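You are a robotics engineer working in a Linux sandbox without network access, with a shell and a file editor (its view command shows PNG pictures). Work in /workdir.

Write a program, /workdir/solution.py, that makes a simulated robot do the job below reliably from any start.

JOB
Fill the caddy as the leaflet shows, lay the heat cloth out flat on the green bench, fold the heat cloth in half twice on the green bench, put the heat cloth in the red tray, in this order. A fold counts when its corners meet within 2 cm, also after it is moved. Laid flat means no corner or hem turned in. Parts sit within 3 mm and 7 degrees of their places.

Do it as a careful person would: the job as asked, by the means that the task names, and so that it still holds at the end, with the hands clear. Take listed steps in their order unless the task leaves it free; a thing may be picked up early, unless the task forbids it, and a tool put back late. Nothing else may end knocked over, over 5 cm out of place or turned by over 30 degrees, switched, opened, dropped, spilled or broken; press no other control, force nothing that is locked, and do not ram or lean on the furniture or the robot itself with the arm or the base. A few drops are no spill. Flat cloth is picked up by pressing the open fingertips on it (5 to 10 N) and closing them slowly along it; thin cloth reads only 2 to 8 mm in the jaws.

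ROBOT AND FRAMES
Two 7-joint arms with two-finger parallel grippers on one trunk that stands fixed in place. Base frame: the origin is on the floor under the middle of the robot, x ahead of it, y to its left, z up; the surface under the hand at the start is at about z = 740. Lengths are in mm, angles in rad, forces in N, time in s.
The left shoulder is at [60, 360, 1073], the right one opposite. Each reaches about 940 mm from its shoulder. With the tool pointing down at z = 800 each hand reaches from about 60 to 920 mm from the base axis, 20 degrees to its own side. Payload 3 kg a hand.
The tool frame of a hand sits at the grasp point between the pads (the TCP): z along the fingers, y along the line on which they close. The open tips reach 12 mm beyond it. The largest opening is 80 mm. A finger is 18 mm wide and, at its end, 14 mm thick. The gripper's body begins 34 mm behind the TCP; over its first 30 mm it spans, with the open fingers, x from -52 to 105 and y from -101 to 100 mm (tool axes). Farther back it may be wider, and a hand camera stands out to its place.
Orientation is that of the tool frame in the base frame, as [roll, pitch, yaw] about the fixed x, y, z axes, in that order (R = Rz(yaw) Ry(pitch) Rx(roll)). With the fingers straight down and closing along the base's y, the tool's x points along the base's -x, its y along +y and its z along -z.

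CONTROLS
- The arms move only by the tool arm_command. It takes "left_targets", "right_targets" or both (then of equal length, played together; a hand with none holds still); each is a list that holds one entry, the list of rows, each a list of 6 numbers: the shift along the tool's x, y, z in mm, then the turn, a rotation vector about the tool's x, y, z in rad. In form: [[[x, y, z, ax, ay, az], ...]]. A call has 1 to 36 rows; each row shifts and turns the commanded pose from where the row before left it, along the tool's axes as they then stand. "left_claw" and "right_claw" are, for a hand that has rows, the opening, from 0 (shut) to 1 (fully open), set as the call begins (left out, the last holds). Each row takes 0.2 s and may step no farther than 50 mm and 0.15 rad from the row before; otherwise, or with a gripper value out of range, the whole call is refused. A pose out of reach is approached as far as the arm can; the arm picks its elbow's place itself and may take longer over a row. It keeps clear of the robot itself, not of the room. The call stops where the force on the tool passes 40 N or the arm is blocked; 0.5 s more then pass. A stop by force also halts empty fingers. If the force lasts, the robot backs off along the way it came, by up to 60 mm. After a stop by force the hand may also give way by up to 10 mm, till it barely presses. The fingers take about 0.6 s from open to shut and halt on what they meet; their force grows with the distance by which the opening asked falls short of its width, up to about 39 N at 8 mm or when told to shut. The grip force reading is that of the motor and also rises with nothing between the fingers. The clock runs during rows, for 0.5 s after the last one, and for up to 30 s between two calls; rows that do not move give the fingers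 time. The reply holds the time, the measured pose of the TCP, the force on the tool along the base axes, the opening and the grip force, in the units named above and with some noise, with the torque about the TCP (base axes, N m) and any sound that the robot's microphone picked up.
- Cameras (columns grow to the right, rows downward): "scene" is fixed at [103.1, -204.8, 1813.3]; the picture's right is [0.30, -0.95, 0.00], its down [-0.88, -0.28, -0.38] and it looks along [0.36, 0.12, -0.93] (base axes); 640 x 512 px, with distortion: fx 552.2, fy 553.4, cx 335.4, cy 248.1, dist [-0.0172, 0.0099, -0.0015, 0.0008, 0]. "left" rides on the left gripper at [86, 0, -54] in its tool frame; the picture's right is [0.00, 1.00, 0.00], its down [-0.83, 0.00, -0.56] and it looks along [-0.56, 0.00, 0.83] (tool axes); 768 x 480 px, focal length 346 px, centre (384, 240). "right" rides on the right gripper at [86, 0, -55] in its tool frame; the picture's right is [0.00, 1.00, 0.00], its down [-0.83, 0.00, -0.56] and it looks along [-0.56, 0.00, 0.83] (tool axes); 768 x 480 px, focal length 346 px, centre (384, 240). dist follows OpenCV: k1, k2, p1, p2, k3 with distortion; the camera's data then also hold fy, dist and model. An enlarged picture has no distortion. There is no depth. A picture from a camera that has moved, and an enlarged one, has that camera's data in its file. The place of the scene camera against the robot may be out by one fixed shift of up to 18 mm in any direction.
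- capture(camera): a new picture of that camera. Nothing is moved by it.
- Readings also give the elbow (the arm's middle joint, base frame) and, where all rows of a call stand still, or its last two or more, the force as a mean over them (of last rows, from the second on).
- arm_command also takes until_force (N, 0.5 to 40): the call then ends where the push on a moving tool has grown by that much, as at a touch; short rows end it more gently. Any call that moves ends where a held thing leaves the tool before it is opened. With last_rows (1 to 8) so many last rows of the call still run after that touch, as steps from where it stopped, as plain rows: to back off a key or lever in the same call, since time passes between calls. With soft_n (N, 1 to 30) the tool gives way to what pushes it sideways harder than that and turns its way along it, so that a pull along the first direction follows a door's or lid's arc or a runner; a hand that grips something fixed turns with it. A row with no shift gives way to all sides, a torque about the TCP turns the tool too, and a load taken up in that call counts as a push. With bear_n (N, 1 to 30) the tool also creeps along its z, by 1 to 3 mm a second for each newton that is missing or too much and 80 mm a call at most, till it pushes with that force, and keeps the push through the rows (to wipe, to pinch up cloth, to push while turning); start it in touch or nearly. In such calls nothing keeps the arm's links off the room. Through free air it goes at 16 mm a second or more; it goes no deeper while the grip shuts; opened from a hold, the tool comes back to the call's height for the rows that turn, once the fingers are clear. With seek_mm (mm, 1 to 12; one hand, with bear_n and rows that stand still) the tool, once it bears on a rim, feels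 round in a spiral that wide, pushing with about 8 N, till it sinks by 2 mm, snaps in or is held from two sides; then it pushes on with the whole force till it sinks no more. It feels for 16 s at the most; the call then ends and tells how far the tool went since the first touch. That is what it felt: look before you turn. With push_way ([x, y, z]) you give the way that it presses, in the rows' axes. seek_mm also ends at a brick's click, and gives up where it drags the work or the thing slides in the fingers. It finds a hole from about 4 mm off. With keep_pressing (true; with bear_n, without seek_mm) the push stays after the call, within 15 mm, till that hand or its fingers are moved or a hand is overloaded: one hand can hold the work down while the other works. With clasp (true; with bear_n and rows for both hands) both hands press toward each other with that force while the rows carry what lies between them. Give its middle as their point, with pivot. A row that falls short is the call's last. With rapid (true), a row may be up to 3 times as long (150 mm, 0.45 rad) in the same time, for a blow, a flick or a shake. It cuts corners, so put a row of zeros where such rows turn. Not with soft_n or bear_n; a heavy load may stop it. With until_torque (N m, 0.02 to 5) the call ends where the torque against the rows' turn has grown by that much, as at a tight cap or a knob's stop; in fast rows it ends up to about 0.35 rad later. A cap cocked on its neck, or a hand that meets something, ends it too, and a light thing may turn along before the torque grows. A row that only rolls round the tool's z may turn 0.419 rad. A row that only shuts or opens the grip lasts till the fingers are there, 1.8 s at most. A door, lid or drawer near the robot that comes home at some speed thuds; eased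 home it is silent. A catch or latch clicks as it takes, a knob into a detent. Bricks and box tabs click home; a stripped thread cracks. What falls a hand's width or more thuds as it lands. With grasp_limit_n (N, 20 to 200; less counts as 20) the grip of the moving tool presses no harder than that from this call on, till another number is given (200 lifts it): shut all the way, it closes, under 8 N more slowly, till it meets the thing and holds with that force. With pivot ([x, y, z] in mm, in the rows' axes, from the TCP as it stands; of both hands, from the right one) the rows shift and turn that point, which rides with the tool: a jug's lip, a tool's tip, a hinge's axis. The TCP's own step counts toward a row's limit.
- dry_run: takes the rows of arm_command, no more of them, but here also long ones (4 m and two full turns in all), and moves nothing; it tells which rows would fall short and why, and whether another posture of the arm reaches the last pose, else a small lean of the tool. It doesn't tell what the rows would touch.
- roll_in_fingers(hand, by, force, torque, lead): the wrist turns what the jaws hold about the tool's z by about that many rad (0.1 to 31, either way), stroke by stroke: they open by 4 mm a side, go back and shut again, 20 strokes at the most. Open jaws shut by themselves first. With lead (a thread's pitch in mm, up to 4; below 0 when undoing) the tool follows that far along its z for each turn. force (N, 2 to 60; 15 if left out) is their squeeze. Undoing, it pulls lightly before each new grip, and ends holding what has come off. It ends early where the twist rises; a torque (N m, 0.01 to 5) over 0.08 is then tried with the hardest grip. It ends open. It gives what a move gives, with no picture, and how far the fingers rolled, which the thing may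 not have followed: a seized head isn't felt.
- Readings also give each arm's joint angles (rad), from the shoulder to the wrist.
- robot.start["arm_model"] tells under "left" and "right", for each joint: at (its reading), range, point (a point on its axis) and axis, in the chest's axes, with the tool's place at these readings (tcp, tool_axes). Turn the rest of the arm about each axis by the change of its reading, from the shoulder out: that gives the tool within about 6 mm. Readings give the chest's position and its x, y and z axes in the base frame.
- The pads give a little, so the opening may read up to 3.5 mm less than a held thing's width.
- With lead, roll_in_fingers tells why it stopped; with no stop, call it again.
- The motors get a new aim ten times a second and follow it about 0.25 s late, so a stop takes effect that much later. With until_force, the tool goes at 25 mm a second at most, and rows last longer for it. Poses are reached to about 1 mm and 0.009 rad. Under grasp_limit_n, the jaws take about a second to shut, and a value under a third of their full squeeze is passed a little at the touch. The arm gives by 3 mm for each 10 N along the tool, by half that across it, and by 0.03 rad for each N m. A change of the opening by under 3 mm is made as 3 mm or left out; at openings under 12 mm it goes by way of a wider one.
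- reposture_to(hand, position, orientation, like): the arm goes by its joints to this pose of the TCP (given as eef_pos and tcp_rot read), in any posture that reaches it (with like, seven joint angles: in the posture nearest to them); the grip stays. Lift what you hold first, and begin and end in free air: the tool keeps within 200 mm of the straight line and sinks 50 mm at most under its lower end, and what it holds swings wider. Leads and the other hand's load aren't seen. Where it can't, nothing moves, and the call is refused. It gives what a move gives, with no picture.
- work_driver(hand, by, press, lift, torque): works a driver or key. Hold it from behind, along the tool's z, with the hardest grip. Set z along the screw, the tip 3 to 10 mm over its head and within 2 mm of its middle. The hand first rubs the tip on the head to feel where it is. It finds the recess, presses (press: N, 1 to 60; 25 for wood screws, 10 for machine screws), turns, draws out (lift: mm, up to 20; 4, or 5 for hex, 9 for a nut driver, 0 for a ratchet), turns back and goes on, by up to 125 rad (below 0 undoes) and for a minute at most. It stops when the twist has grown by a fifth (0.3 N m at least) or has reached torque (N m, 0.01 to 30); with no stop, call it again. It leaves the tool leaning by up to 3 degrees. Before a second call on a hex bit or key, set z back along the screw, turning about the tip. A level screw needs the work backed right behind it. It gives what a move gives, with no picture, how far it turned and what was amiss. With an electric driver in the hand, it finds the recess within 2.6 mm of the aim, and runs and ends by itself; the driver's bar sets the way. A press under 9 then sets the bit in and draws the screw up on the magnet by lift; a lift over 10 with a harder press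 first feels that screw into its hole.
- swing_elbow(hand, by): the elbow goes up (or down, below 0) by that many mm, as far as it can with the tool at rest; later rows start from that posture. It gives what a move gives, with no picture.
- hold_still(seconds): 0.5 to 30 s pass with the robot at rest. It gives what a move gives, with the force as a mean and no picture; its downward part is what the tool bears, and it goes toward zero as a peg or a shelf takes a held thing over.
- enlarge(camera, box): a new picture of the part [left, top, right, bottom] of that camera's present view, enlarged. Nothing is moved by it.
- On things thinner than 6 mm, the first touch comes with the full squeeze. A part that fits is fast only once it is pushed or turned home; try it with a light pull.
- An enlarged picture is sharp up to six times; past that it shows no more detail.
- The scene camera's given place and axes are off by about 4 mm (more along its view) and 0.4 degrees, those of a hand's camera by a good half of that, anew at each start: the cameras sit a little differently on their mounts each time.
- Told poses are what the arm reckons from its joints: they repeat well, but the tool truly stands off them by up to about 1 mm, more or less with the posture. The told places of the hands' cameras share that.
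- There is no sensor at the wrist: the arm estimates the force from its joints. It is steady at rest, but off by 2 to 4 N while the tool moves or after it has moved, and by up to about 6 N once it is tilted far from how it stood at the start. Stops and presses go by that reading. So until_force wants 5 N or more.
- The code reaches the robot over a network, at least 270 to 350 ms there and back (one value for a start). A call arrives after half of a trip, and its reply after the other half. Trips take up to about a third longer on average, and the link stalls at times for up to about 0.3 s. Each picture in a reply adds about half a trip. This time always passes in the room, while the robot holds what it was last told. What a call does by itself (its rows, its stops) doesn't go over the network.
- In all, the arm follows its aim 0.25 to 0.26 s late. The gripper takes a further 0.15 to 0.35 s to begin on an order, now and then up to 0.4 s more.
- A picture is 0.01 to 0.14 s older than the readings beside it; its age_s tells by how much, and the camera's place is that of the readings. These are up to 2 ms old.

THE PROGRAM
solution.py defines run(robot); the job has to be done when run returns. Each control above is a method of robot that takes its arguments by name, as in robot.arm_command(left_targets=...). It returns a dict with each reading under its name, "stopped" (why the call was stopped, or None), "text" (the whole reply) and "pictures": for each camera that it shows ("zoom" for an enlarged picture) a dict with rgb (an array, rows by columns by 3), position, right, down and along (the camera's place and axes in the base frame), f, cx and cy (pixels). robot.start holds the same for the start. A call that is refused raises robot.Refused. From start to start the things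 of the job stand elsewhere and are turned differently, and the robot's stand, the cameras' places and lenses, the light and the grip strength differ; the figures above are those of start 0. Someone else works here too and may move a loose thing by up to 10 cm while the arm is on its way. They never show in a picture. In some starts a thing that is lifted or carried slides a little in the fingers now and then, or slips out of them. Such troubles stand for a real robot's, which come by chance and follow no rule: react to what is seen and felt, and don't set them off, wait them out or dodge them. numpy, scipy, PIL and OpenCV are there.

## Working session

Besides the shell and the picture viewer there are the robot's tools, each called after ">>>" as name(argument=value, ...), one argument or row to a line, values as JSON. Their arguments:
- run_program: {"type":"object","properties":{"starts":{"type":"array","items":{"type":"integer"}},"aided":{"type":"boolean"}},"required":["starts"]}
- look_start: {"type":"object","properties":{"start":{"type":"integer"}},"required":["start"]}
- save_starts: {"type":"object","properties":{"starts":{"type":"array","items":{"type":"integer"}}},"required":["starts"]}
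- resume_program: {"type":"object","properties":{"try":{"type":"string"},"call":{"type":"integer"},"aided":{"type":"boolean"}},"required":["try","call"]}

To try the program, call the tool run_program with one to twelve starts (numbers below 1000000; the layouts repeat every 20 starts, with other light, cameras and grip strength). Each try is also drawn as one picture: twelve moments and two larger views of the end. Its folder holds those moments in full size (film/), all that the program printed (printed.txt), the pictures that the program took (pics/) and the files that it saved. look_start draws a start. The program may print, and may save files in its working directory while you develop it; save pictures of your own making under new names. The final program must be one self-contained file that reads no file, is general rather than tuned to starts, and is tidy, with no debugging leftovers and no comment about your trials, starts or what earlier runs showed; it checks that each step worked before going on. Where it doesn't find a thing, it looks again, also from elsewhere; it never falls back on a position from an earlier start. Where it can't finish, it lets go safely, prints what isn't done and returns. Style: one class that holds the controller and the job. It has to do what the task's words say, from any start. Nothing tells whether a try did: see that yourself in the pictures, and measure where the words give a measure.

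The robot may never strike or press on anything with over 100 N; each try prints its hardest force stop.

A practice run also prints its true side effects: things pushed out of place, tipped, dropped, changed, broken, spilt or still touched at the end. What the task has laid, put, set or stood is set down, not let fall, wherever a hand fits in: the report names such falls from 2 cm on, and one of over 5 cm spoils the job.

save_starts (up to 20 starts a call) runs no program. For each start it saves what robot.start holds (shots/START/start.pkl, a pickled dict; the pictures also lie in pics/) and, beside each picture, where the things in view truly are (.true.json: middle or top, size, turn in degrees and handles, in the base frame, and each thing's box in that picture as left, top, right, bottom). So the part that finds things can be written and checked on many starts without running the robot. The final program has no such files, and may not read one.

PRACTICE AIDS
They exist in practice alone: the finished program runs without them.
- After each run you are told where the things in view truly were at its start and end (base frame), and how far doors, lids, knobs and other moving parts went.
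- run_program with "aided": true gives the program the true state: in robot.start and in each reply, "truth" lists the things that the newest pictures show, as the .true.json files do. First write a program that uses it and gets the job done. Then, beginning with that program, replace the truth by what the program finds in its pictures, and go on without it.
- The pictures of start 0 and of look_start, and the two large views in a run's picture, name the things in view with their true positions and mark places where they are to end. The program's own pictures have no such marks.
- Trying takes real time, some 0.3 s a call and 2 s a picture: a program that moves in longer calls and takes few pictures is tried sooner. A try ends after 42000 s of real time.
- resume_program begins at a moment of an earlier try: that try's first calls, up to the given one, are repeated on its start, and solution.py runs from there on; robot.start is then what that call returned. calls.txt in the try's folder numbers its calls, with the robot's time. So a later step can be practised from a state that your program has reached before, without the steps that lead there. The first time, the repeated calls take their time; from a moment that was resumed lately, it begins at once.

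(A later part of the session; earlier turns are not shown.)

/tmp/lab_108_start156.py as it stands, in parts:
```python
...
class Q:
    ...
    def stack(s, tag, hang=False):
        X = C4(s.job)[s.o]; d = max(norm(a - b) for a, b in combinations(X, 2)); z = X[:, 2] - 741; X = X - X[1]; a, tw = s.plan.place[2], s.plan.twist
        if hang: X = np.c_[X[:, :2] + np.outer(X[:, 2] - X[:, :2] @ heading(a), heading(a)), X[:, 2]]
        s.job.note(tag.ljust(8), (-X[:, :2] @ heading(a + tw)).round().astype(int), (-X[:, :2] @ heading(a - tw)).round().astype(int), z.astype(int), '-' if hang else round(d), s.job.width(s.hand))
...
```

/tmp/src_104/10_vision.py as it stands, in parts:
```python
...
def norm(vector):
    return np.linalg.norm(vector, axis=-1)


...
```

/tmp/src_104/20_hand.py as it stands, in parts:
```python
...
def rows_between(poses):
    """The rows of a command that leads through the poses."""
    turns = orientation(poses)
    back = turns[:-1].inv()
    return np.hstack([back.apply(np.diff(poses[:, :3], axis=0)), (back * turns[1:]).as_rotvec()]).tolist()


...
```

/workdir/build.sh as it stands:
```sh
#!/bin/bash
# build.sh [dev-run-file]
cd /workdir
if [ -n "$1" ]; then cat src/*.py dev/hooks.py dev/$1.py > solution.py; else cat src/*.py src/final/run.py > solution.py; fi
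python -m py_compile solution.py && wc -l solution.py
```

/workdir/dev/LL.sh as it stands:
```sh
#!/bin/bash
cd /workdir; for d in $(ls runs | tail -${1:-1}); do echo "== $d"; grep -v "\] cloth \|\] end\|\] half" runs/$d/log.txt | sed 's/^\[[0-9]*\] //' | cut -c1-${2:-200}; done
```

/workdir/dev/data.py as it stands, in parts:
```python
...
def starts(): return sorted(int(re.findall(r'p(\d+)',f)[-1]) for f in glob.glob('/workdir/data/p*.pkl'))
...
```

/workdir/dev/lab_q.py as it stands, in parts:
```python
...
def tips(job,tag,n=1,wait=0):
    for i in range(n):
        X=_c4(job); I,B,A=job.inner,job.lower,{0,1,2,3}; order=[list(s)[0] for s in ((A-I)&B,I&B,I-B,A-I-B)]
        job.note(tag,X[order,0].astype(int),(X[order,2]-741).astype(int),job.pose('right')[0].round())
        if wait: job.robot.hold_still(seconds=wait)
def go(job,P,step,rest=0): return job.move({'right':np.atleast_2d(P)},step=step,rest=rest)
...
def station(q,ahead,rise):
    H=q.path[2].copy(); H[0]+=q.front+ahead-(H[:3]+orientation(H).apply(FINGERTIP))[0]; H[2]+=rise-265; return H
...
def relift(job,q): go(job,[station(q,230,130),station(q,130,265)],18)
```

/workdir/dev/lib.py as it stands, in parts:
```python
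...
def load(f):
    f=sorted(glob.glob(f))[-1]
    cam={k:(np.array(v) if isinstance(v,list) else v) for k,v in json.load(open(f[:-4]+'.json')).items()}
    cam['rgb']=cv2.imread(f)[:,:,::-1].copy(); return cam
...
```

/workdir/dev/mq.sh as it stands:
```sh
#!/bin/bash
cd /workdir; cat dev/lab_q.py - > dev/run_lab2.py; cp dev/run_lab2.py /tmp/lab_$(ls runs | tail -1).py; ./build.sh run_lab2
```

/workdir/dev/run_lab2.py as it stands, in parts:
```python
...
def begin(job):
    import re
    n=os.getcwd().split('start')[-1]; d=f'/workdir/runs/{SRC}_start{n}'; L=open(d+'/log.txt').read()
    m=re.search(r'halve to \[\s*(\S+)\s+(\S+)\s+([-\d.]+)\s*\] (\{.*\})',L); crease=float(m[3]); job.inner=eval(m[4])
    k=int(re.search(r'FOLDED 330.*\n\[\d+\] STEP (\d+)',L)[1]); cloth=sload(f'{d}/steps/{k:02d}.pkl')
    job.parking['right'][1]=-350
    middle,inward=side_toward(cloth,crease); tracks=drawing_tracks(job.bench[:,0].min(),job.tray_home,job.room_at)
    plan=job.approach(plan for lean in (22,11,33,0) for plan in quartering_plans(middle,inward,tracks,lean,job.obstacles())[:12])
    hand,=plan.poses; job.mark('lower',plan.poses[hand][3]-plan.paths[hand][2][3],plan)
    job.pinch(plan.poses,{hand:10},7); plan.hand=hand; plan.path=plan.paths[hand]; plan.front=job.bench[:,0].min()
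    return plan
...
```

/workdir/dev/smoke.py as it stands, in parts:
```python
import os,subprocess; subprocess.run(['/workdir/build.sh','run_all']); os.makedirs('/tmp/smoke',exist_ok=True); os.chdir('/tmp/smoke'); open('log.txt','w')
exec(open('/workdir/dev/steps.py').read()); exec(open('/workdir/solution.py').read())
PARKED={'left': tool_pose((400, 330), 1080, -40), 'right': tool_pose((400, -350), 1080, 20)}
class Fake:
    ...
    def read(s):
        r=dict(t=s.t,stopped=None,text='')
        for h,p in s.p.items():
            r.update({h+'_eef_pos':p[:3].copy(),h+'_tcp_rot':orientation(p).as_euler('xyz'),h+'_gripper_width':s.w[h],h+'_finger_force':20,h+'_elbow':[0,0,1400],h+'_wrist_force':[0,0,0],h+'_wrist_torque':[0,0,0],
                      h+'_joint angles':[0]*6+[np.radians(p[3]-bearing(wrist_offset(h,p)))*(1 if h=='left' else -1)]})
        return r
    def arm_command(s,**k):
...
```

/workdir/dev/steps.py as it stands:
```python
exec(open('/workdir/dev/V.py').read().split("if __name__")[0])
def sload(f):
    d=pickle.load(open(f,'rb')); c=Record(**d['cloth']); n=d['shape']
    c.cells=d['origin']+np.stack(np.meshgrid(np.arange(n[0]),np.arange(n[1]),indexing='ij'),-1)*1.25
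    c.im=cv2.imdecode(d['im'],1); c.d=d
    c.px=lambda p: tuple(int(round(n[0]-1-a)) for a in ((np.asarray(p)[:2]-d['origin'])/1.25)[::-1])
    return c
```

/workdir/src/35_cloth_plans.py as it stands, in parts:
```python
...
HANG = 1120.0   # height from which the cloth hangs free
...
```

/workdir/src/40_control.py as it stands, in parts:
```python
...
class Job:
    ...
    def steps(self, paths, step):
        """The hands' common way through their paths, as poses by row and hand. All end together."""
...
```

>>> resume_program(
  try="113_start187",
  call=305,
  aided=true,
)

```text
start 187: the program ran to its end; ended at 795 s after 37 calls; force stops 0; side effects: kit tray was pushed out of place; heat cloth is still touched; picture: runs/117_start187/film.png
truly, at the start (base frame, mm): wooden caddy middle [425.0, 160.0, 757.0], turned -64.0 degrees; green stringer tube middle [485.0, 374.0, 797.0], turned -62.0 degrees; red stringer tube middle [593.0, 285.0, 797.0], turned -114.0 degrees; blue stringer tube middle [574.0, 229.0, 797.0], turned -60.0 degrees; black stringer tube middle [553.0, 113.0, 797.0], turned -92.0 degrees; short candle middle [424.0, 359.0, 779.0], turned -79.0 degrees; short candle middle [279.0, 314.0, 779.0], turned -125.0 degrees; candle block middle [618.0, 75.0, 765.0], turned 82.0 degrees; glue bottle middle [507.0, 304.0, 784.0], turned 15.0 degrees; heat cloth middle [498.0, -114.0, 763.0], its own corners [[503.0, -33.0, 741.0], [423.0, -134.0, 741.0], [492.0, -257.0, 741.0], [569.0, -38.0, 741.0]], 26% lying open; green bench top [570.0, -57.0, 740.0], turned 90.0 degrees; kit tray top [440.0, -435.0, 744.0], turned -90.0 degrees; leaflet middle [774.0, 292.0, 873.0], turned -85.0 degrees; red tray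 middle [440.0, -435.0, 755.0], turned -90.0 degrees
truly, at the end (base frame, mm): wooden caddy middle [423.0, 162.0, 757.0], turned -65.0 degrees; green stringer tube middle [476.0, 117.0, 805.0], turned -63.0 degrees; red stringer tube middle [422.0, 231.0, 805.0], turned -114.0 degrees; blue stringer tube middle [458.0, 155.0, 805.0], turned -60.0 degrees; black stringer tube middle [439.0, 193.0, 805.0], turned -93.0 degrees; short candle middle [390.0, 167.0, 787.0], turned -119.0 degrees; short candle middle [373.0, 205.0, 787.0], turned 142.0 degrees; candle block middle [406.0, 133.0, 773.0], turned 116.0 degrees; glue bottle middle [423.0, 96.0, 792.0], turned 15.0 degrees; heat cloth middle [421.0, -39.0, 746.0], its own corners [[305.0, -47.0, 743.0], [307.0, -48.0, 741.0], [320.0, -11.0, 742.0], [317.0, -34.0, 756.0]], 25% lying open; green bench top [570.0, -57.0, 740.0], turned 90.0 degrees; kit tray top [440.0, -523.0, 744.0], turned -90.0 degrees; leaflet middle [774.0, 292.0, 873.0], turned -85.0 degrees
```

```bash
cd /workdir && dev/LL.sh 3
```

```text
== 115_start190
pinch [('right', (757.2), 3.4, 34.5)]
stack hang [-12   0   0 -15] [11  0 -4  8] [49 48 51 53] 28 3.4 [21.  6. -0. -7.]
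down [182 177 177 181] [-21 -21 -15 -17] 365.0
stack drawn [-18   0  -1 -17] [10  0 -1 10] [0 2 4 2] 21 3.6 
stack hang [-11   0  -6 -16] [13  0 -3  8] [47 48 54 53] 24 3.4 [11. -2. -7. -8.]
stack drawn [-11   0  -8 -15] [8 0 4 8] [ 6  7 10 11] 17 3.6 
stack hang [-12   0 -11 -19] [11  0  1  8] [47 46 53 54] 25 3.4 [20. 11.  3. -3.]
down [178 174 175 178] [-23 -24 -18 -17] 366.0
stack drawn [-16   0  -8 -19] [8 0 3 9] [4 3 8 8] 22 3.6 
== 116_start195
swing left [-6.9, 587.9, 1297.1]
swung [-62.0, 439.1, 1366.0]
pinch [('right', (758.9), 3.4, 37.8)]
stack hang [-11   0   1  -8] [ 6  0 -3  7] [54 51 52 52] 34 3.4 [  2.  -4. -26. -32.]
down [192 184 178 176] [-21 -17 -12  -7] 370.0
stack drawn [-11   0   1 -13] [ 6  0  5 17] [0 2 5 6] 22 3.4 
stack hang [ -8   0  -1 -11] [ 6  0 -2  8] [51 50 52 52] 24 3.4 [-11. -15. -30. -35.]
stack drawn [13  0 25 13] [ -2   0 -11   1] [0 2 6 9] 27 3.1 
stack hang [-3  0 11 -4] [ 3  0 -9  1] [49 49 48 51] 27 3.1 [ -4.  -5. -10. -30.]
down [191 185 172 171] [-35 -27 -14  -5] 369.0
move ('ELBOW', [('right', ([ 372., -435., 1133.]), ([516.,  33., 767.,  90., -23.,   0.]))])
stack drawn [ -3   0   7 -11] [ 3  0  0 16] [2 3 6 8] 24 3.1 
== 117_start187
swing left [-15.1, 571.0, 1310.9]
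swung [-57.9, 449.0, 1364.1]
pinch [('right', (758.1), 3.7, 35.0)]
stack hang [-15   0   4 -10] [12  0  6  1] [53 51 44 57] 34 3.5 [ 15.  20.   6. -13.]
down [185 188 174 177] [-24 -29 -24  -4] 366.0
stack drawn [-15   0   5 -11] [11  0  4  4] [ 1  0  1 16] 22 3.7 
stack hang [-16   0  -1 -13] [13  0  6  1] [52 50 46 58] 30 3.5 [ 14.  15.   5. -12.]
stack drawn [-25   0   6  -6] [ 9  0 -4 -8] [ 0  0  1 16] 34 3.5 
stack hang [-20   0   1 -17] [18  0  5  7] [51 50 46 57] 40 3.5 [30. 24. 12. -8.]
down [277 212 196 191] [  0 -49 -45 -28] 364.0
move ('ELBOW', [('right', ([  81.,  -41., 1140.]), ([511., -31., 767.,  90.,  23.,  -0.]))])
stack drawn [-35   0   1 -17] [17  0  2  3] [ 1  0  2 15] 39 3.5 
```

```bash
cd /workdir && cat >> dev/lab_q.py <<'E'
def zig(job,q,amp=30,drop=14,back=30,step=12):
    go(job,station(q,-back,265),25,5); job.stack(q.paths,3)
    go(job,[station(q,-back+amp*(-1)**i,r) for i,r in enumerate(np.arange(225,60,-drop))],step)
    go(job,station(q,-back,31),15); tips(job,'lowest'); go(job,[station(q,15-back,16),station(q,290,16)],18); job.stack(q.paths,6)
E
dev/mq.sh <<'E'
def exp(job,q):
    go(job,q.path[:2],15)
    zig(job,q); relift(job,q); zig(job,q)
E
```

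```text
2258 solution.py
```

>>> resume_program(
  try="113_start190",
  call=297,
  aided=true,
)

```text
start 190: the program ran to its end; ended at 777 s after 32 calls; force stops 0; side effects: heat cloth is still touched; picture: runs/118_start190/film.png
truly, at the start (base frame, mm): wooden caddy middle [469.0, 394.0, 757.0], turned 88.0 degrees; green stringer tube middle [564.0, 405.0, 797.0], turned -91.0 degrees; red stringer tube middle [567.0, 348.0, 797.0], turned -87.0 degrees; blue stringer tube middle [515.0, 185.0, 797.0], turned -56.0 degrees; black stringer tube middle [507.0, 238.0, 797.0], turned -64.0 degrees; short candle middle [290.0, 385.0, 779.0], turned -112.0 degrees; short candle middle [366.0, 433.0, 779.0], turned -116.0 degrees; candle block middle [412.0, 204.0, 765.0], turned -146.0 degrees; glue bottle middle [269.0, 275.0, 784.0], turned 101.0 degrees; heat cloth middle [508.0, -64.0, 759.0], its own corners [[496.0, -3.0, 741.0], [446.0, -122.0, 747.0], [509.0, -206.0, 741.0], [565.0, 8.0, 741.0]], 30% lying open; green bench top [570.0, -7.0, 740.0], turned 90.0 degrees; kit tray top [440.0, -385.0, 744.0], turned -90.0 degrees; red tray middle [440.0, -385.0, 755.0], turned -90.0 degrees; leaflet middle [709.0, 362.0, 873.0], turned -87.0 degrees
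truly, at the end (base frame, mm): wooden caddy middle [469.0, 393.0, 757.0], turned 87.0 degrees; green stringer tube middle [443.0, 458.0, 805.0], turned -93.0 degrees; red stringer tube middle [437.0, 332.0, 805.0], turned -89.0 degrees; blue stringer tube middle [441.0, 416.0, 805.0], turned -59.0 degrees; black stringer tube middle [439.0, 374.0, 805.0], turned -67.0 degrees; short candle middle [494.0, 332.0, 787.0], turned -114.0 degrees; short candle middle [495.0, 373.0, 787.0], turned -119.0 degrees; candle block middle [497.0, 411.0, 773.0], turned 177.0 degrees; glue bottle middle [500.0, 453.0, 792.0], turned 148.0 degrees; heat cloth middle [418.0, 13.0, 747.0], its own corners [[311.0, -1.0, 741.0], [312.0, 20.0, 749.0], [311.0, 11.0, 749.0], [309.0, 2.0, 747.0]], 24% lying open; green bench top [570.0, -7.0, 740.0], turned 90.0 degrees; kit tray top [440.0, -385.0, 744.0], turned -90.0 degrees; leaflet middle [709.0, 362.0, 873.0], turned -87.0 degrees; red tray middle [440.0, -385.0, 755.0], turned -90.0 degrees
```

>>> resume_program(
  try="113_start195",
  call=348,
  aided=true,
)

```text
start 195: the program ran to its end; ended at 929 s after 33 calls; force stops 0; side effects: kit tray was pushed out of place; heat cloth is still touched; picture: runs/119_start195/film.png
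truly, at the start (base frame, mm): wooden caddy middle [396.0, 235.0, 757.0], turned -165.0 degrees; green stringer tube middle [642.0, 458.0, 797.0], turned -66.0 degrees; red stringer tube middle [553.0, 395.0, 797.0], turned -90.0 degrees; blue stringer tube middle [550.0, 313.0, 797.0], turned -81.0 degrees; black stringer tube middle [554.0, 252.0, 797.0], turned -112.0 degrees; short candle middle [328.0, 518.0, 779.0], turned -118.0 degrees; short candle middle [266.0, 372.0, 779.0], turned -93.0 degrees; candle block middle [417.0, 360.0, 765.0], turned -73.0 degrees; glue bottle middle [415.0, 455.0, 784.0], turned -114.0 degrees; heat cloth middle [448.0, 10.0, 760.0], its own corners [[416.0, 89.0, 767.0], [362.0, -9.0, 745.0], [439.0, -132.0, 741.0], [575.0, 84.0, 741.0]], 34% lying open; green bench top [570.0, 43.0, 740.0], turned 90.0 degrees; kit tray top [440.0, -335.0, 744.0], turned -90.0 degrees; leaflet middle [773.0, 340.0, 873.0], turned -91.0 degrees; red tray middle [440.0, -335.0, 755.0], turned -90.0 degrees
truly, at the end (base frame, mm): wooden caddy middle [394.0, 235.0, 757.0], turned -164.0 degrees; green stringer tube middle [341.0, 190.0, 805.0], turned -65.0 degrees; red stringer tube middle [462.0, 225.0, 805.0], turned -89.0 degrees; blue stringer tube middle [381.0, 202.0, 805.0], turned -80.0 degrees; black stringer tube middle [421.0, 214.0, 805.0], turned -110.0 degrees; short candle middle [443.0, 278.0, 787.0], turned -122.0 degrees; short candle middle [405.0, 267.0, 787.0], turned 7.0 degrees; candle block middle [368.0, 257.0, 773.0], turned -74.0 degrees; glue bottle middle [328.0, 246.0, 792.0], turned -109.0 degrees; heat cloth middle [423.0, 40.0, 745.0], its own corners [[311.0, 32.0, 748.0], [310.0, 37.0, 742.0],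 [313.0, 29.0, 744.0], [311.0, 38.0, 747.0]], 25% lying open; green bench top [570.0, 43.0, 740.0], turned 90.0 degrees; kit tray top [440.0, -422.0, 744.0], turned -90.0 degrees; leaflet middle [773.0, 340.0, 873.0], turned -91.0 degrees
```

>>> resume_program(
  try="113_start187",
  call=305,
  aided=true,
)

```text
start 187: the program ran to its end; ended at 803 s after 33 calls; force stops 0; side effects: kit tray was pushed out of place; heat cloth is still touched; picture: runs/120_start187/film.png
truly, at the start (base frame, mm): wooden caddy middle [425.0, 160.0, 757.0], turned -64.0 degrees; green stringer tube middle [485.0, 374.0, 797.0], turned -62.0 degrees; red stringer tube middle [593.0, 285.0, 797.0], turned -114.0 degrees; blue stringer tube middle [574.0, 229.0, 797.0], turned -60.0 degrees; black stringer tube middle [553.0, 113.0, 797.0], turned -92.0 degrees; short candle middle [424.0, 359.0, 779.0], turned -79.0 degrees; short candle middle [279.0, 314.0, 779.0], turned -125.0 degrees; candle block middle [618.0, 75.0, 765.0], turned 82.0 degrees; glue bottle middle [507.0, 304.0, 784.0], turned 15.0 degrees; heat cloth middle [498.0, -114.0, 763.0], its own corners [[503.0, -33.0, 741.0], [423.0, -134.0, 741.0], [492.0, -257.0, 741.0], [569.0, -38.0, 741.0]], 26% lying open; green bench top [570.0, -57.0, 740.0], turned 90.0 degrees; kit tray top [440.0, -435.0, 744.0], turned -90.0 degrees; leaflet middle [774.0, 292.0, 873.0], turned -85.0 degrees; red tray middle [440.0, -435.0, 755.0], turned -90.0 degrees
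truly, at the end (base frame, mm): wooden caddy middle [423.0, 162.0, 757.0], turned -65.0 degrees; green stringer tube middle [476.0, 117.0, 805.0], turned -63.0 degrees; red stringer tube middle [422.0, 231.0, 805.0], turned -114.0 degrees; blue stringer tube middle [458.0, 155.0, 805.0], turned -60.0 degrees; black stringer tube middle [439.0, 193.0, 805.0], turned -93.0 degrees; short candle middle [390.0, 167.0, 787.0], turned -119.0 degrees; short candle middle [373.0, 205.0, 787.0], turned 142.0 degrees; candle block middle [406.0, 133.0, 773.0], turned 116.0 degrees; glue bottle middle [423.0, 96.0, 792.0], turned 15.0 degrees; heat cloth middle [420.0, -36.0, 745.0], its own corners [[305.0, -34.0, 745.0], [307.0, -33.0, 743.0], [313.0, -40.0, 741.0], [318.0, -26.0, 758.0]], 24% lying open; green bench top [570.0, -57.0, 740.0], turned 90.0 degrees; kit tray top [440.0, -523.0, 744.0], turned -90.0 degrees; leaflet middle [774.0, 292.0, 873.0], turned -85.0 degrees
```

```bash
cd /workdir && dev/LL.sh 3
```

```text
== 118_start190
pinch [('right', (757.1), 3.4, 33.1)]
stack hang [-11   0  -1 -14] [ 9  0 -4  7] [50 49 52 54] 27 3.4 [20.  6.  0. -7.]
lowest [190 174 166 170] [-186 -186 -180 -181] 190.0
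stack drawn [-27   0   4  -1] [17  0 -8 -6] [0 8 7 8] 41 3.6 
stack hang [-15   0  -3 -12] [15  0 -4  4] [47 47 52 53] 23 3.4 [-4. -1. -4. -9.]
lowest [183 185 181 175] [-188 -187 -181 -181] 189.0
stack drawn [  1   0  -8 -15] [-4  0  5 11] [0 6 8 8] 22 3.6 
== 119_start195
swing left [-7.0, 588.0, 1297.1]
swung [-62.1, 439.0, 1365.9]
pinch [('right', (758.3), 3.6, 36.3)]
stack hang [-9  0 -1 -8] [6 0 0 8] [54 52 53 52] 30 3.4 [ -1.  -4. -26. -31.]
lowest [193 191 173 166] [-181 -183 -182 -183] 194.0
stack drawn [8 0 6 4] [-4  0 -2  1] [1 3 6 7] 9 3.1 
stack hang [-1  0 11 -1] [  6   0 -12  -5] [45 48 49 52] 25 2.9 [ 12.   9.   6. -11.]
lowest [203 197 197 178] [-188 -186 -184 -181] 195.0
stack drawn [8 0 8 4] [-4  0 -5 -1] [1 3 6 7] 10 2.9 
== 120_start187
swing left [-15.0, 571.0, 1310.8]
swung [-58.0, 449.0, 1363.8]
pinch [('right', (758.8), 3.5, 34.9)]
stack hang [-16   0   4 -10] [13  0  7  3] [55 53 45 58] 33 3.2 [  9.  11.  -2. -20.]
lowest [195 198 186 175] [-180 -183 -191 -179] 190.0
stack drawn [  1   0   4 -13] [-12   0   1  -1] [ 0  0  3 16] 23 3.5 
stack hang [ -3   0   0 -16] [0 0 4 4] [49 47 44 55] 49 3.2 [ 33.  18.   8. -14.]
lowest [223 206 199 176] [-185 -187 -190 -180] 190.0
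stack drawn [  1   0   2 -13] [-9  0  1 -3] [ 0  2  4 17] 23 3.5 
```

```bash
cd /workdir && dev/mq.sh <<'E'
def exp(job,q):
    go(job,q.path[:2],15)
    go(job,station(q,-30,265),25,5); job.stack(q.paths,3)
    for i,r in enumerate(np.arange(225,60,-14)):
        go(job,station(q,-30+(-48 if i%2 else 30),r),12); tips(job,f'z{r}')
    go(job,station(q,-30,31),15); tips(job,'lowest'); go(job,[station(q,-15,16),station(q,40,16)],18); tips(job,'40'); go(job,station(q,100,16),18); tips(job,'100'); go(job,station(q,160,16),18); tips(job,'160'); go(job,station(q,290,16),18); job.stack(q.paths,6)
E
cat > dev/SC.py <<'E'
# SC.py RUN x y z first count cols : crops of scene pictures around a point
import sys,glob,cv2,json,numpy as np
run=sys.argv[1]; P=np.array(list(map(float,sys.argv[2:5]))); a,n,C=map(int,sys.argv[5:8]); h=int(sys.argv[8]) if len(sys.argv)>8 else 90
fs=sorted(glob.glob(f'/workdir/runs/{run}/pics/*scene.png'))[a:][:n]; ims=[]
for f in fs:
    j=json.load(open(f[:-3]+'json')); p=P-j['position']; u=int(j['cx']+j['f']*p@j['right']/(p@j['along'])); v=int(j['cy']+j['f']*p@j['down']/(p@j['along']))
    ims.append(cv2.resize(np.pad(cv2.imread(f),((h,h),(h,h),(0,0)))[v:v+2*h,u:u+2*h],(260,260),interpolation=cv2.INTER_CUBIC))
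while len(ims)%C: ims.append(ims[0]*0)
cv2.imwrite('/workdir/v/m.png',np.vstack([np.hstack(ims[i:i+C]) for i in range(0,len(ims),C)]))
E
```

```text
2261 solution.py
```

>>> resume_program(
  try="113_start190",
  call=297,
  aided=true,
)

```text
start 190: the program ran to its end; ended at 769 s after 51 calls; force stops 0; side effects: heat cloth is still touched; picture: runs/121_start190/film.png
truly, at the start (base frame, mm): wooden caddy middle [469.0, 394.0, 757.0], turned 88.0 degrees; green stringer tube middle [564.0, 405.0, 797.0], turned -91.0 degrees; red stringer tube middle [567.0, 348.0, 797.0], turned -87.0 degrees; blue stringer tube middle [515.0, 185.0, 797.0], turned -56.0 degrees; black stringer tube middle [507.0, 238.0, 797.0], turned -64.0 degrees; short candle middle [290.0, 385.0, 779.0], turned -112.0 degrees; short candle middle [366.0, 433.0, 779.0], turned -116.0 degrees; candle block middle [412.0, 204.0, 765.0], turned -146.0 degrees; glue bottle middle [269.0, 275.0, 784.0], turned 101.0 degrees; heat cloth middle [508.0, -64.0, 759.0], its own corners [[496.0, -3.0, 741.0], [446.0, -122.0, 747.0], [509.0, -206.0, 741.0], [565.0, 8.0, 741.0]], 30% lying open; green bench top [570.0, -7.0, 740.0], turned 90.0 degrees; kit tray top [440.0, -385.0, 744.0], turned -90.0 degrees; red tray middle [440.0, -385.0, 755.0], turned -90.0 degrees; leaflet middle [709.0, 362.0, 873.0], turned -87.0 degrees
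truly, at the end (base frame, mm): wooden caddy middle [469.0, 393.0, 757.0], turned 87.0 degrees; green stringer tube middle [443.0, 458.0, 805.0], turned -93.0 degrees; red stringer tube middle [437.0, 332.0, 805.0], turned -89.0 degrees; blue stringer tube middle [441.0, 416.0, 805.0], turned -59.0 degrees; black stringer tube middle [439.0, 374.0, 805.0], turned -67.0 degrees; short candle middle [494.0, 332.0, 787.0], turned -114.0 degrees; short candle middle [495.0, 373.0, 787.0], turned -119.0 degrees; candle block middle [497.0, 411.0, 773.0], turned 177.0 degrees; glue bottle middle [500.0, 453.0, 792.0], turned 148.0 degrees; heat cloth middle [420.0, 15.0, 749.0], its own corners [[324.0, 3.0, 741.0], [317.0, 37.0, 741.0], [317.0, 24.0, 744.0], [321.0, 1.0, 743.0]], 23% lying open; green bench top [570.0, -7.0, 740.0], turned 90.0 degrees; kit tray top [440.0, -385.0, 744.0], turned -90.0 degrees; leaflet middle [709.0, 362.0, 873.0], turned -87.0 degrees; red tray middle [440.0, -385.0, 755.0], turned -90.0 degrees
```

```bash
cd /workdir && dev/LL.sh 1; python dev/SC.py $(ls runs | tail -1) 250 20 770 -18 18 6 70
```

```text
== 121_start190
pinch [('right', (758.0), 3.4, 35.7)]
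stack hang [-11   0   1 -14] [ 8  0 -5  6] [50 48 51 54] 28 3.4 [19.  5. -3. -7.]
z225 [240 225 218 217] [11  9 13 15] 220.0
z211 [169 161 151 142] [-2 -5  0  0] 142.0
z197 [212 208 206 209] [-10 -16 -14 -15] 220.0
z183 [178 169 165 169] [-29 -31 -28 -24] 142.0
z169 [212 208 206 210] [-44 -46 -44 -41] 220.0
z155 [178 166 162 169] [-58 -59 -55 -53] 142.0
z141 [220 206 203 203] [-70 -74 -70 -70] 221.0
z127 [180 171 168 169] [-84 -86 -82 -82] 142.0
z113 [220 210 205 205] [-103 -104 -100  -99] 220.0
z99 [183 167 160 167] [-113 -114 -110 -111] 141.0
z85 [211 204 199 200] [-130 -131 -127 -125] 220.0
z71 [182 167 160 166] [-141 -142 -138 -139] 142.0
lowest [189 176 166 167] [-185 -186 -180 -181] 190.0
40 [177 174 167 168] [-145 -139 -137 -136] 259.0
100 [175 172 166 172] [-71 -68 -64 -61] 320.0
160 [199 196 191 192] [-13 -12 -10 -10] 380.0
stack drawn [ -4   0 -13 -23] [-1  0 19 28] [0 2 3 0] 36 3.6 
```

View /workdir/v/m.png

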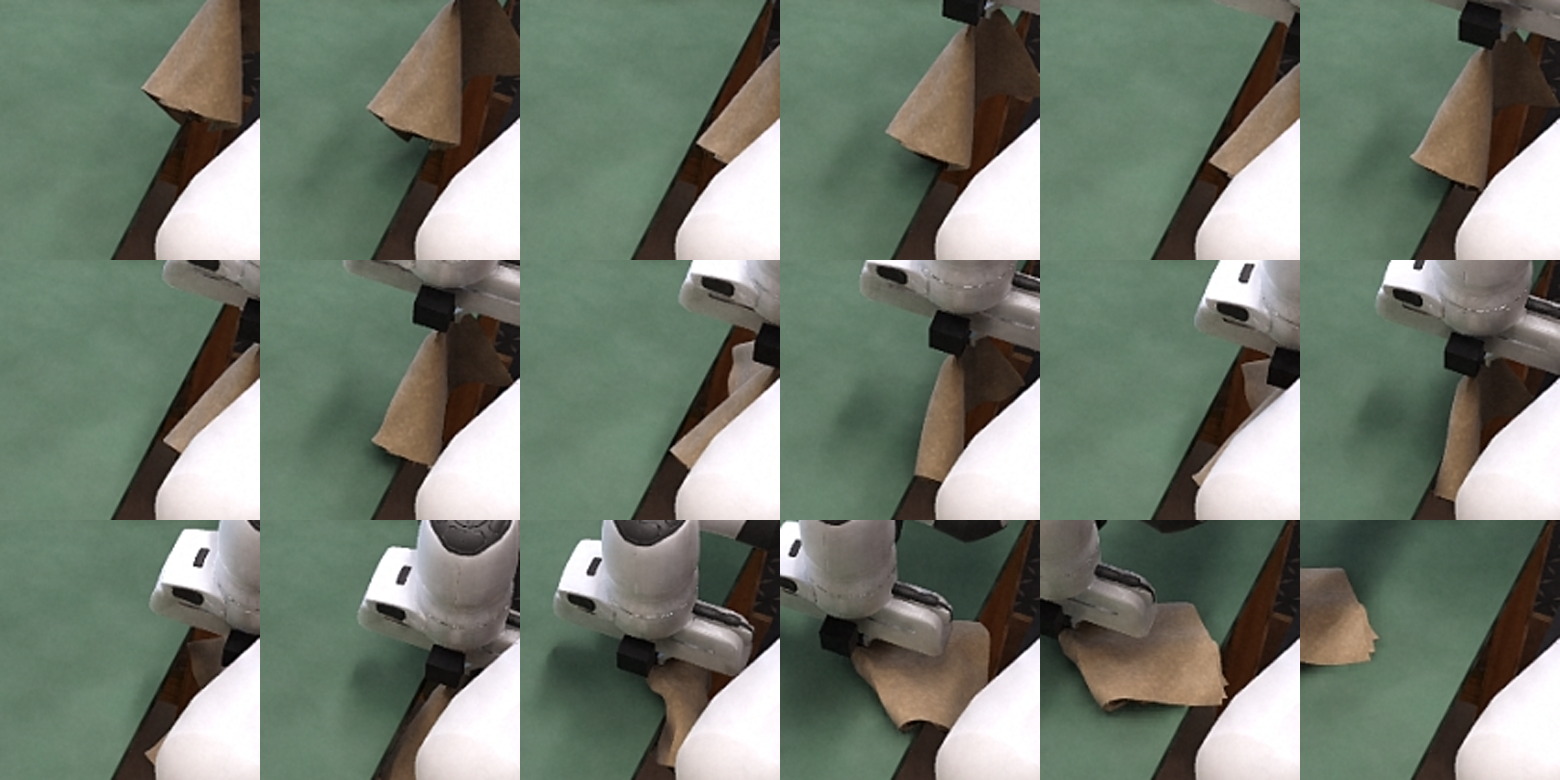

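```bash
cd /workdir && cat > dev/HANG.py <<'E'
# HANG.py RUN starts... : scene crop at the hang and when drawn
import sys,glob,cv2,json,re,numpy as np
ims=[]
for s in sys.argv[2:]:
    d=f'/workdir/runs/{sys.argv[1]}_start{s}'; L=open(d+'/log.txt').read(); m=re.search(r'\[(\d+)\] stack hang',L); t=int(m[1])
    P=np.array(list(map(float,re.search(r'quarter to \[.*?\] \w+ \[.*?\] \[(.*?)\]',L)[1].split()))[:3])-(0,0,120)
    calls=[l.split() for l in open(d+'/calls.txt')]; k=min((c for c in calls if c[3]=='capture'),key=lambda c:abs(float(c[1])-t))[0]
    fs=sorted(glob.glob(f'{d}/pics/*scene.png'),key=lambda f:abs(int(f.split('/')[-1].split('_')[0])-int(k))); f=fs[0]
    j=json.load(open(f[:-3]+'json')); p=P-j['position']; z=p@j['along']; h=int(170*j['f']/z)
    px=lambda Q:(lambda p:np.array([j['cx']+j['f']*p@j['right']/(p@j['along']),j['cy']+j['f']*p@j['down']/(p@j['along'])]))(Q-j['position'])
    u,v=px(P).astype(int); im=cv2.resize(np.pad(cv2.imread(f),((300+h,300+h),(300+h,300+h),(0,0)))[v+300:v+300+2*h,u+300:u+300+2*h],(300,300),interpolation=cv2.INTER_CUBIC)
    for a,c in (((60,0,0),(0,0,255)),((0,60,0),(0,255,0))): cv2.arrowedLine(im,(50,250),tuple((np.array([50,250])+(px(P+a)-px(P))*150/h).astype(int).tolist()),c,1)
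    cv2.putText(im,s,(4,20),0,0.7,(0,255,255),2); ims.append(im)
while len(ims)%4: ims.append(ims[0]*0)
cv2.imwrite('/workdir/v/m.png',np.vstack([np.hstack(ims[i:i+4]) for i in range(0,len(ims),4)]))
E
python dev/HANG.py 113 187 190 192 200 189 191 194 195
```

```text
(no output)
```

View /workdir/v/m.png

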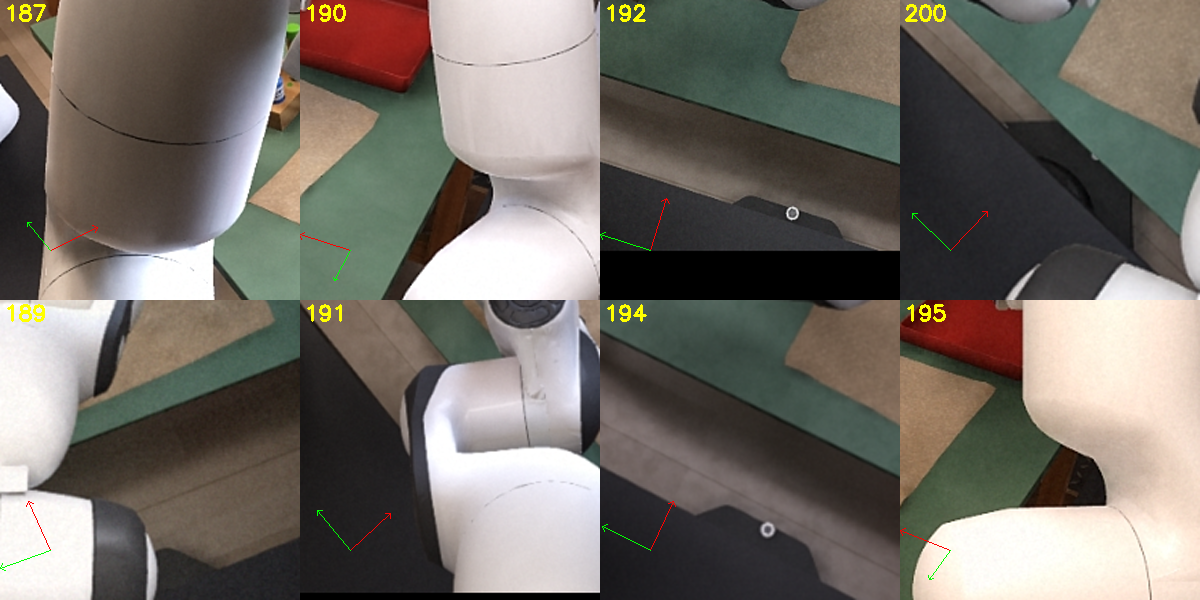

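```bash
cd /workdir && python - <<'E'
s=open('dev/HANG.py').read()
a=s.index("    fs=sorted("); b=s.index("\n",a)
s=s[:a]+"    n=sum(c[3] in ('capture','enlarge') and int(c[0])<=int(k) for c in calls); f=sorted(glob.glob(f'{d}/pics/*.png'),key=lambda f:int(f.split('/')[-1].split('_')[0]))\n    f=[x for x in f if 'scene' in x and not x.split('/')[-1].startswith('000')]; f=f[len(re.findall(r'halve to|ironed|FOLDED|quarter to|rubbed',L[:m.start()]))]"+s[b:]
open('dev/HANG.py','w').write(s)
E
python dev/HANG.py 113 187 190 192 200 189 191 194 195
```

```text
(no output)
```

View /workdir/v/m.png

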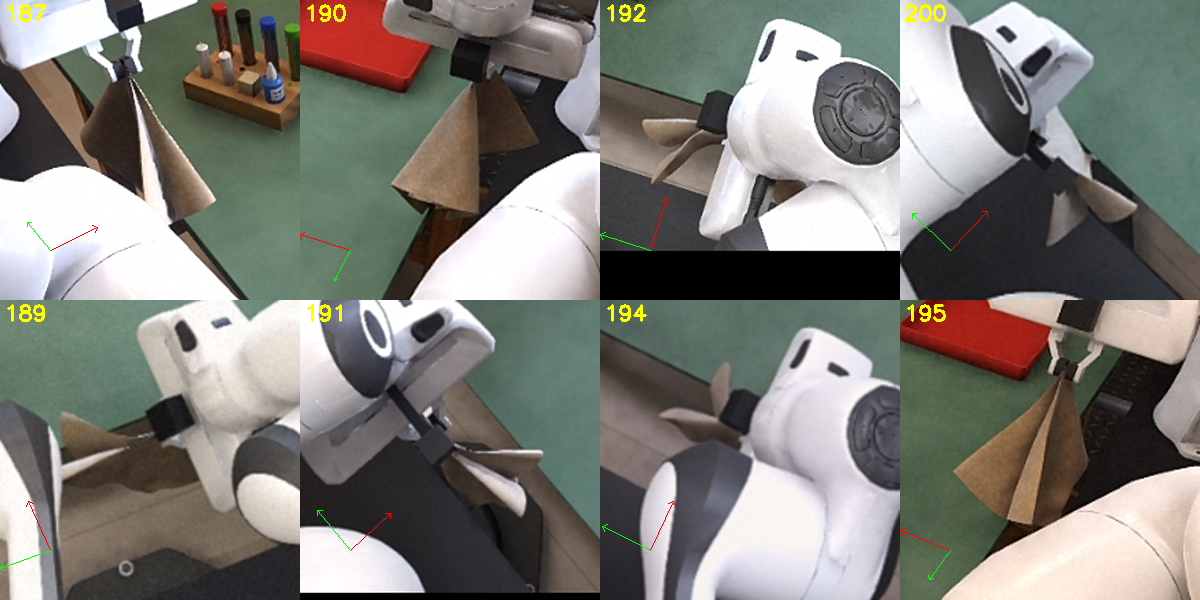

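```bash
cd /workdir && dev/mq.sh <<'E'
def exp(job,q):
    go(job,q.path[:2],15); H=station(q,60,265); Y=np.array([0,0,0,1.,0,0])
    go(job,H,25,6); tips(job,'hang')
    go(job,[H-60*Y,H],25,8); tips(job,'ccw')
    go(job,H-45*Y,25,6)
    job.readings=job.robot.arm_command(right_targets=[rows_between(np.array([H-45*Y,H-22*Y,H]+[H]*8))],rapid=True); tips(job,'ccw fast')
    go(job,H+45*Y,25,6)
    job.readings=job.robot.arm_command(right_targets=[rows_between(np.array([H+45*Y,H+22*Y,H]+[H]*8))],rapid=True); tips(job,'cw fast')
    go(job,station(q,60,190),15); go(job,station(q,60,190)+45*Y,15); tips(job,'twisted on bench'); go(job,H,15,6); tips(job,'after')
E
```

```text
2264 solution.py
```

>>> resume_program(
  try="113_start190",
  call=297,
  aided=true,
)

```text
start 190: the program ran to its end; ended at 751 s after 30 calls; force stops 0; side effects: heat cloth is still touched; picture: runs/122_start190/film.png
truly, at the start (base frame, mm): wooden caddy middle [469.0, 394.0, 757.0], turned 88.0 degrees; green stringer tube middle [564.0, 405.0, 797.0], turned -91.0 degrees; red stringer tube middle [567.0, 348.0, 797.0], turned -87.0 degrees; blue stringer tube middle [515.0, 185.0, 797.0], turned -56.0 degrees; black stringer tube middle [507.0, 238.0, 797.0], turned -64.0 degrees; short candle middle [290.0, 385.0, 779.0], turned -112.0 degrees; short candle middle [366.0, 433.0, 779.0], turned -116.0 degrees; candle block middle [412.0, 204.0, 765.0], turned -146.0 degrees; glue bottle middle [269.0, 275.0, 784.0], turned 101.0 degrees; heat cloth middle [508.0, -64.0, 759.0], its own corners [[496.0, -3.0, 741.0], [446.0, -122.0, 747.0], [509.0, -206.0, 741.0], [565.0, 8.0, 741.0]], 30% lying open; green bench top [570.0, -7.0, 740.0], turned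 90.0 degrees; kit tray top [440.0, -385.0, 744.0], turned -90.0 degrees; red tray middle [440.0, -385.0, 755.0], turned -90.0 degrees; leaflet middle [709.0, 362.0, 873.0], turned -87.0 degrees
truly, at the end (base frame, mm): wooden caddy middle [469.0, 393.0, 757.0], turned 87.0 degrees; green stringer tube middle [443.0, 458.0, 805.0], turned -93.0 degrees; red stringer tube middle [437.0, 332.0, 805.0], turned -89.0 degrees; blue stringer tube middle [441.0, 416.0, 805.0], turned -59.0 degrees; black stringer tube middle [439.0, 374.0, 805.0], turned -67.0 degrees; short candle middle [494.0, 332.0, 787.0], turned -114.0 degrees; short candle middle [495.0, 373.0, 787.0], turned -119.0 degrees; candle block middle [497.0, 411.0, 773.0], turned 177.0 degrees; glue bottle middle [500.0, 453.0, 792.0], turned 148.0 degrees; heat cloth middle [280.0, 9.0, 900.0], its own corners [[300.0, 15.0, 793.0], [280.0, 22.0, 798.0], [271.0, -3.0, 794.0], [274.0, -1.0, 792.0]], 12% lying open; green bench top [570.0, -7.0, 740.0], turned 90.0 degrees; kit tray top [440.0, -385.0, 744.0], turned -90.0 degrees; leaflet middle [709.0, 362.0, 873.0], turned -87.0 degrees
```

```bash
cd /workdir && dev/LL.sh 1; python dev/SC.py $(ls runs | tail -1) 280 20 860 -6 6 6 70
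```

```text
== 122_start190
pinch [('right', (757.2), 3.6, 31.5)]
hang [307 291 284 282] [52 50 53 55] 280.0
ccw [291 274 268 269] [50 49 52 53] 280.0
ccw fast [290 273 267 269] [50 49 53 53] 280.0
cw fast [299 280 273 273] [51 48 52 53] 280.0
twisted on bench [310 271 270 275] [0 2 5 0] 280.0
after [302 277 274 280] [52 51 53 57] 280.0
```

View /workdir/v/m.png

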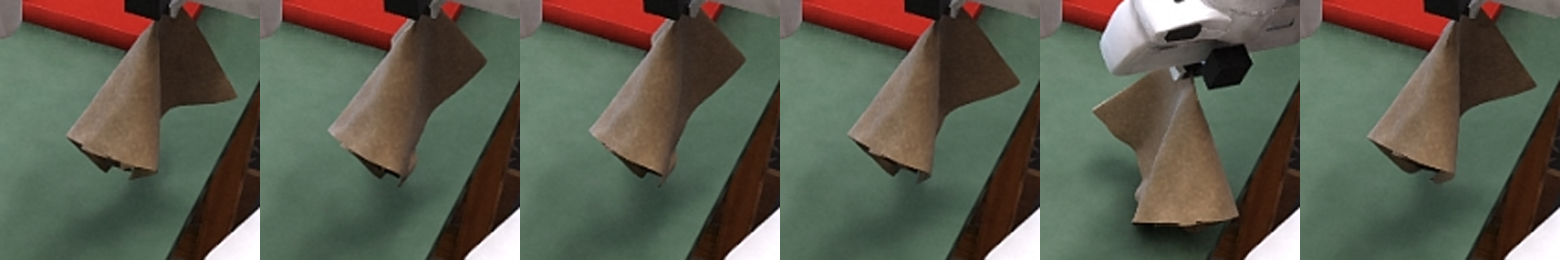

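```bash
cd /workdir
cat > dev/FL.py <<'E'
# FL.py RUN... : state accepted as flat vs. result of the first fold
import sys,re; exec(open('/workdir/dev/steps.py').read())
for run in sys.argv[1:]:
  for d in sorted(glob.glob(f'/workdir/runs/{run}_start*')):
    L=open(d+'/log.txt').read()
    for m in re.finditer(r'flaws (.*)\n\[\d+\] STEP (\d+) (\[\[.*?\]\]) None\n(?:.*\n){1,14}?\[\d+\] ironed (.*)',L):
        c=np.array(eval(m[3])); s=np.linalg.norm(c-np.roll(c,1,0),axis=1).round().astype(int)
        fl=re.findall(r'\]\), (\d+), (\d+), (\d+), \'(T?)\', \(?(\d)',m[1].replace('np.int64',''))
        print(d.split('/')[-1].replace('_start',':'),m[2],s,(c[:,2]-741).astype(int),[' '.join(f) for f in fl],m[4][-12:])
E
python dev/FL.py 104 107 113
```

```text
104:154 4 [331 333 333 331] [0 0 0 0] [] ('', [4, 8])
104:155 3 [325 333 329 323] [0 0 6 0] [] ('', [5, 6])
104:156 2 [338 334 317 330] [0 0 1 0] [] ('', [5, 8])
104:157 7 [303 324 329 327] [0 0 0 4] ['12 5 5  2'] '', [5, 29])
104:159 5 [334 332 331 335] [0 0 5 0] [] ('', [4, 6])
104:165 5 [333 332 334 332] [0 0 1 0] [] ('', [5, 9])
104:166 3 [333 333 322 316] [0 0 1 0] ['10 8 9 T 2'] '', [7, 13])
104:167 7 [333 333 300 315] [0 0 0 5] [] '', [9, 13])
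107:174 2 [334 334 322 327] [0 0 0 0] [] ('', [6, 7])
107:175 3 [329 332 329 326] [1 0 1 0] [] ('', [2, 6])
107:176 6 [333 329 331 329] [ 0 10  0  0] ['0 9 8  2'] ('', [2, 5])
107:177 9 [292 322 296 327] [0 4 0 0] ['13 7 7  0', '8 10 9 T 1', '4 9 10 T 1'] , 334, 342])
107:179 5 [334 335 334 333] [0 0 5 0] [] ('', [5, 5])
107:180 5 [333 327 328 329] [0 0 5 0] [] ('', [6, 9])
107:181 6 [330 331 329 332] [0 0 0 3] [] '', [7, 11])
107:183 6 [337 335 320 331] [6 0 7 0] ['4 11 12  2', '0 9 11  2'] '', [9, 10])
107:184 5 [326 326 331 325] [ 0  8  6 15] ['7 17 7  2'] ', [15, 35])
113:185 5 [333 333 327 329] [0 0 2 1] [] ', [10, 25])
113:187 6 [327 332 324 315] [ 0  0  0 10] [] '', [5, 20])
113:188 4 [330 331 328 330] [5 0 0 0] [] '', [2, 12])
113:189 3 [331 335 328 321] [0 0 0 0] [] ('', [7, 8])
113:190 4 [323 335 325 332] [0 0 0 8] ['5 9 6  2'] ('', [3, 3])
113:191 4 [327 327 335 331] [0 3 0 4] [] ('', [6, 9])
113:192 6 [333 316 317 335] [0 0 0 0] [] ('', [4, 4])
113:194 4 [334 325 329 329] [1 0 5 0] [] ('', [5, 6])
113:195 8 [331 331 332 334] [2 1 0 0] [] ('', [4, 8])
113:200 5 [317 333 331 315] [0 1 1 0] ['11 6 5  2'] '', [7, 26])
```

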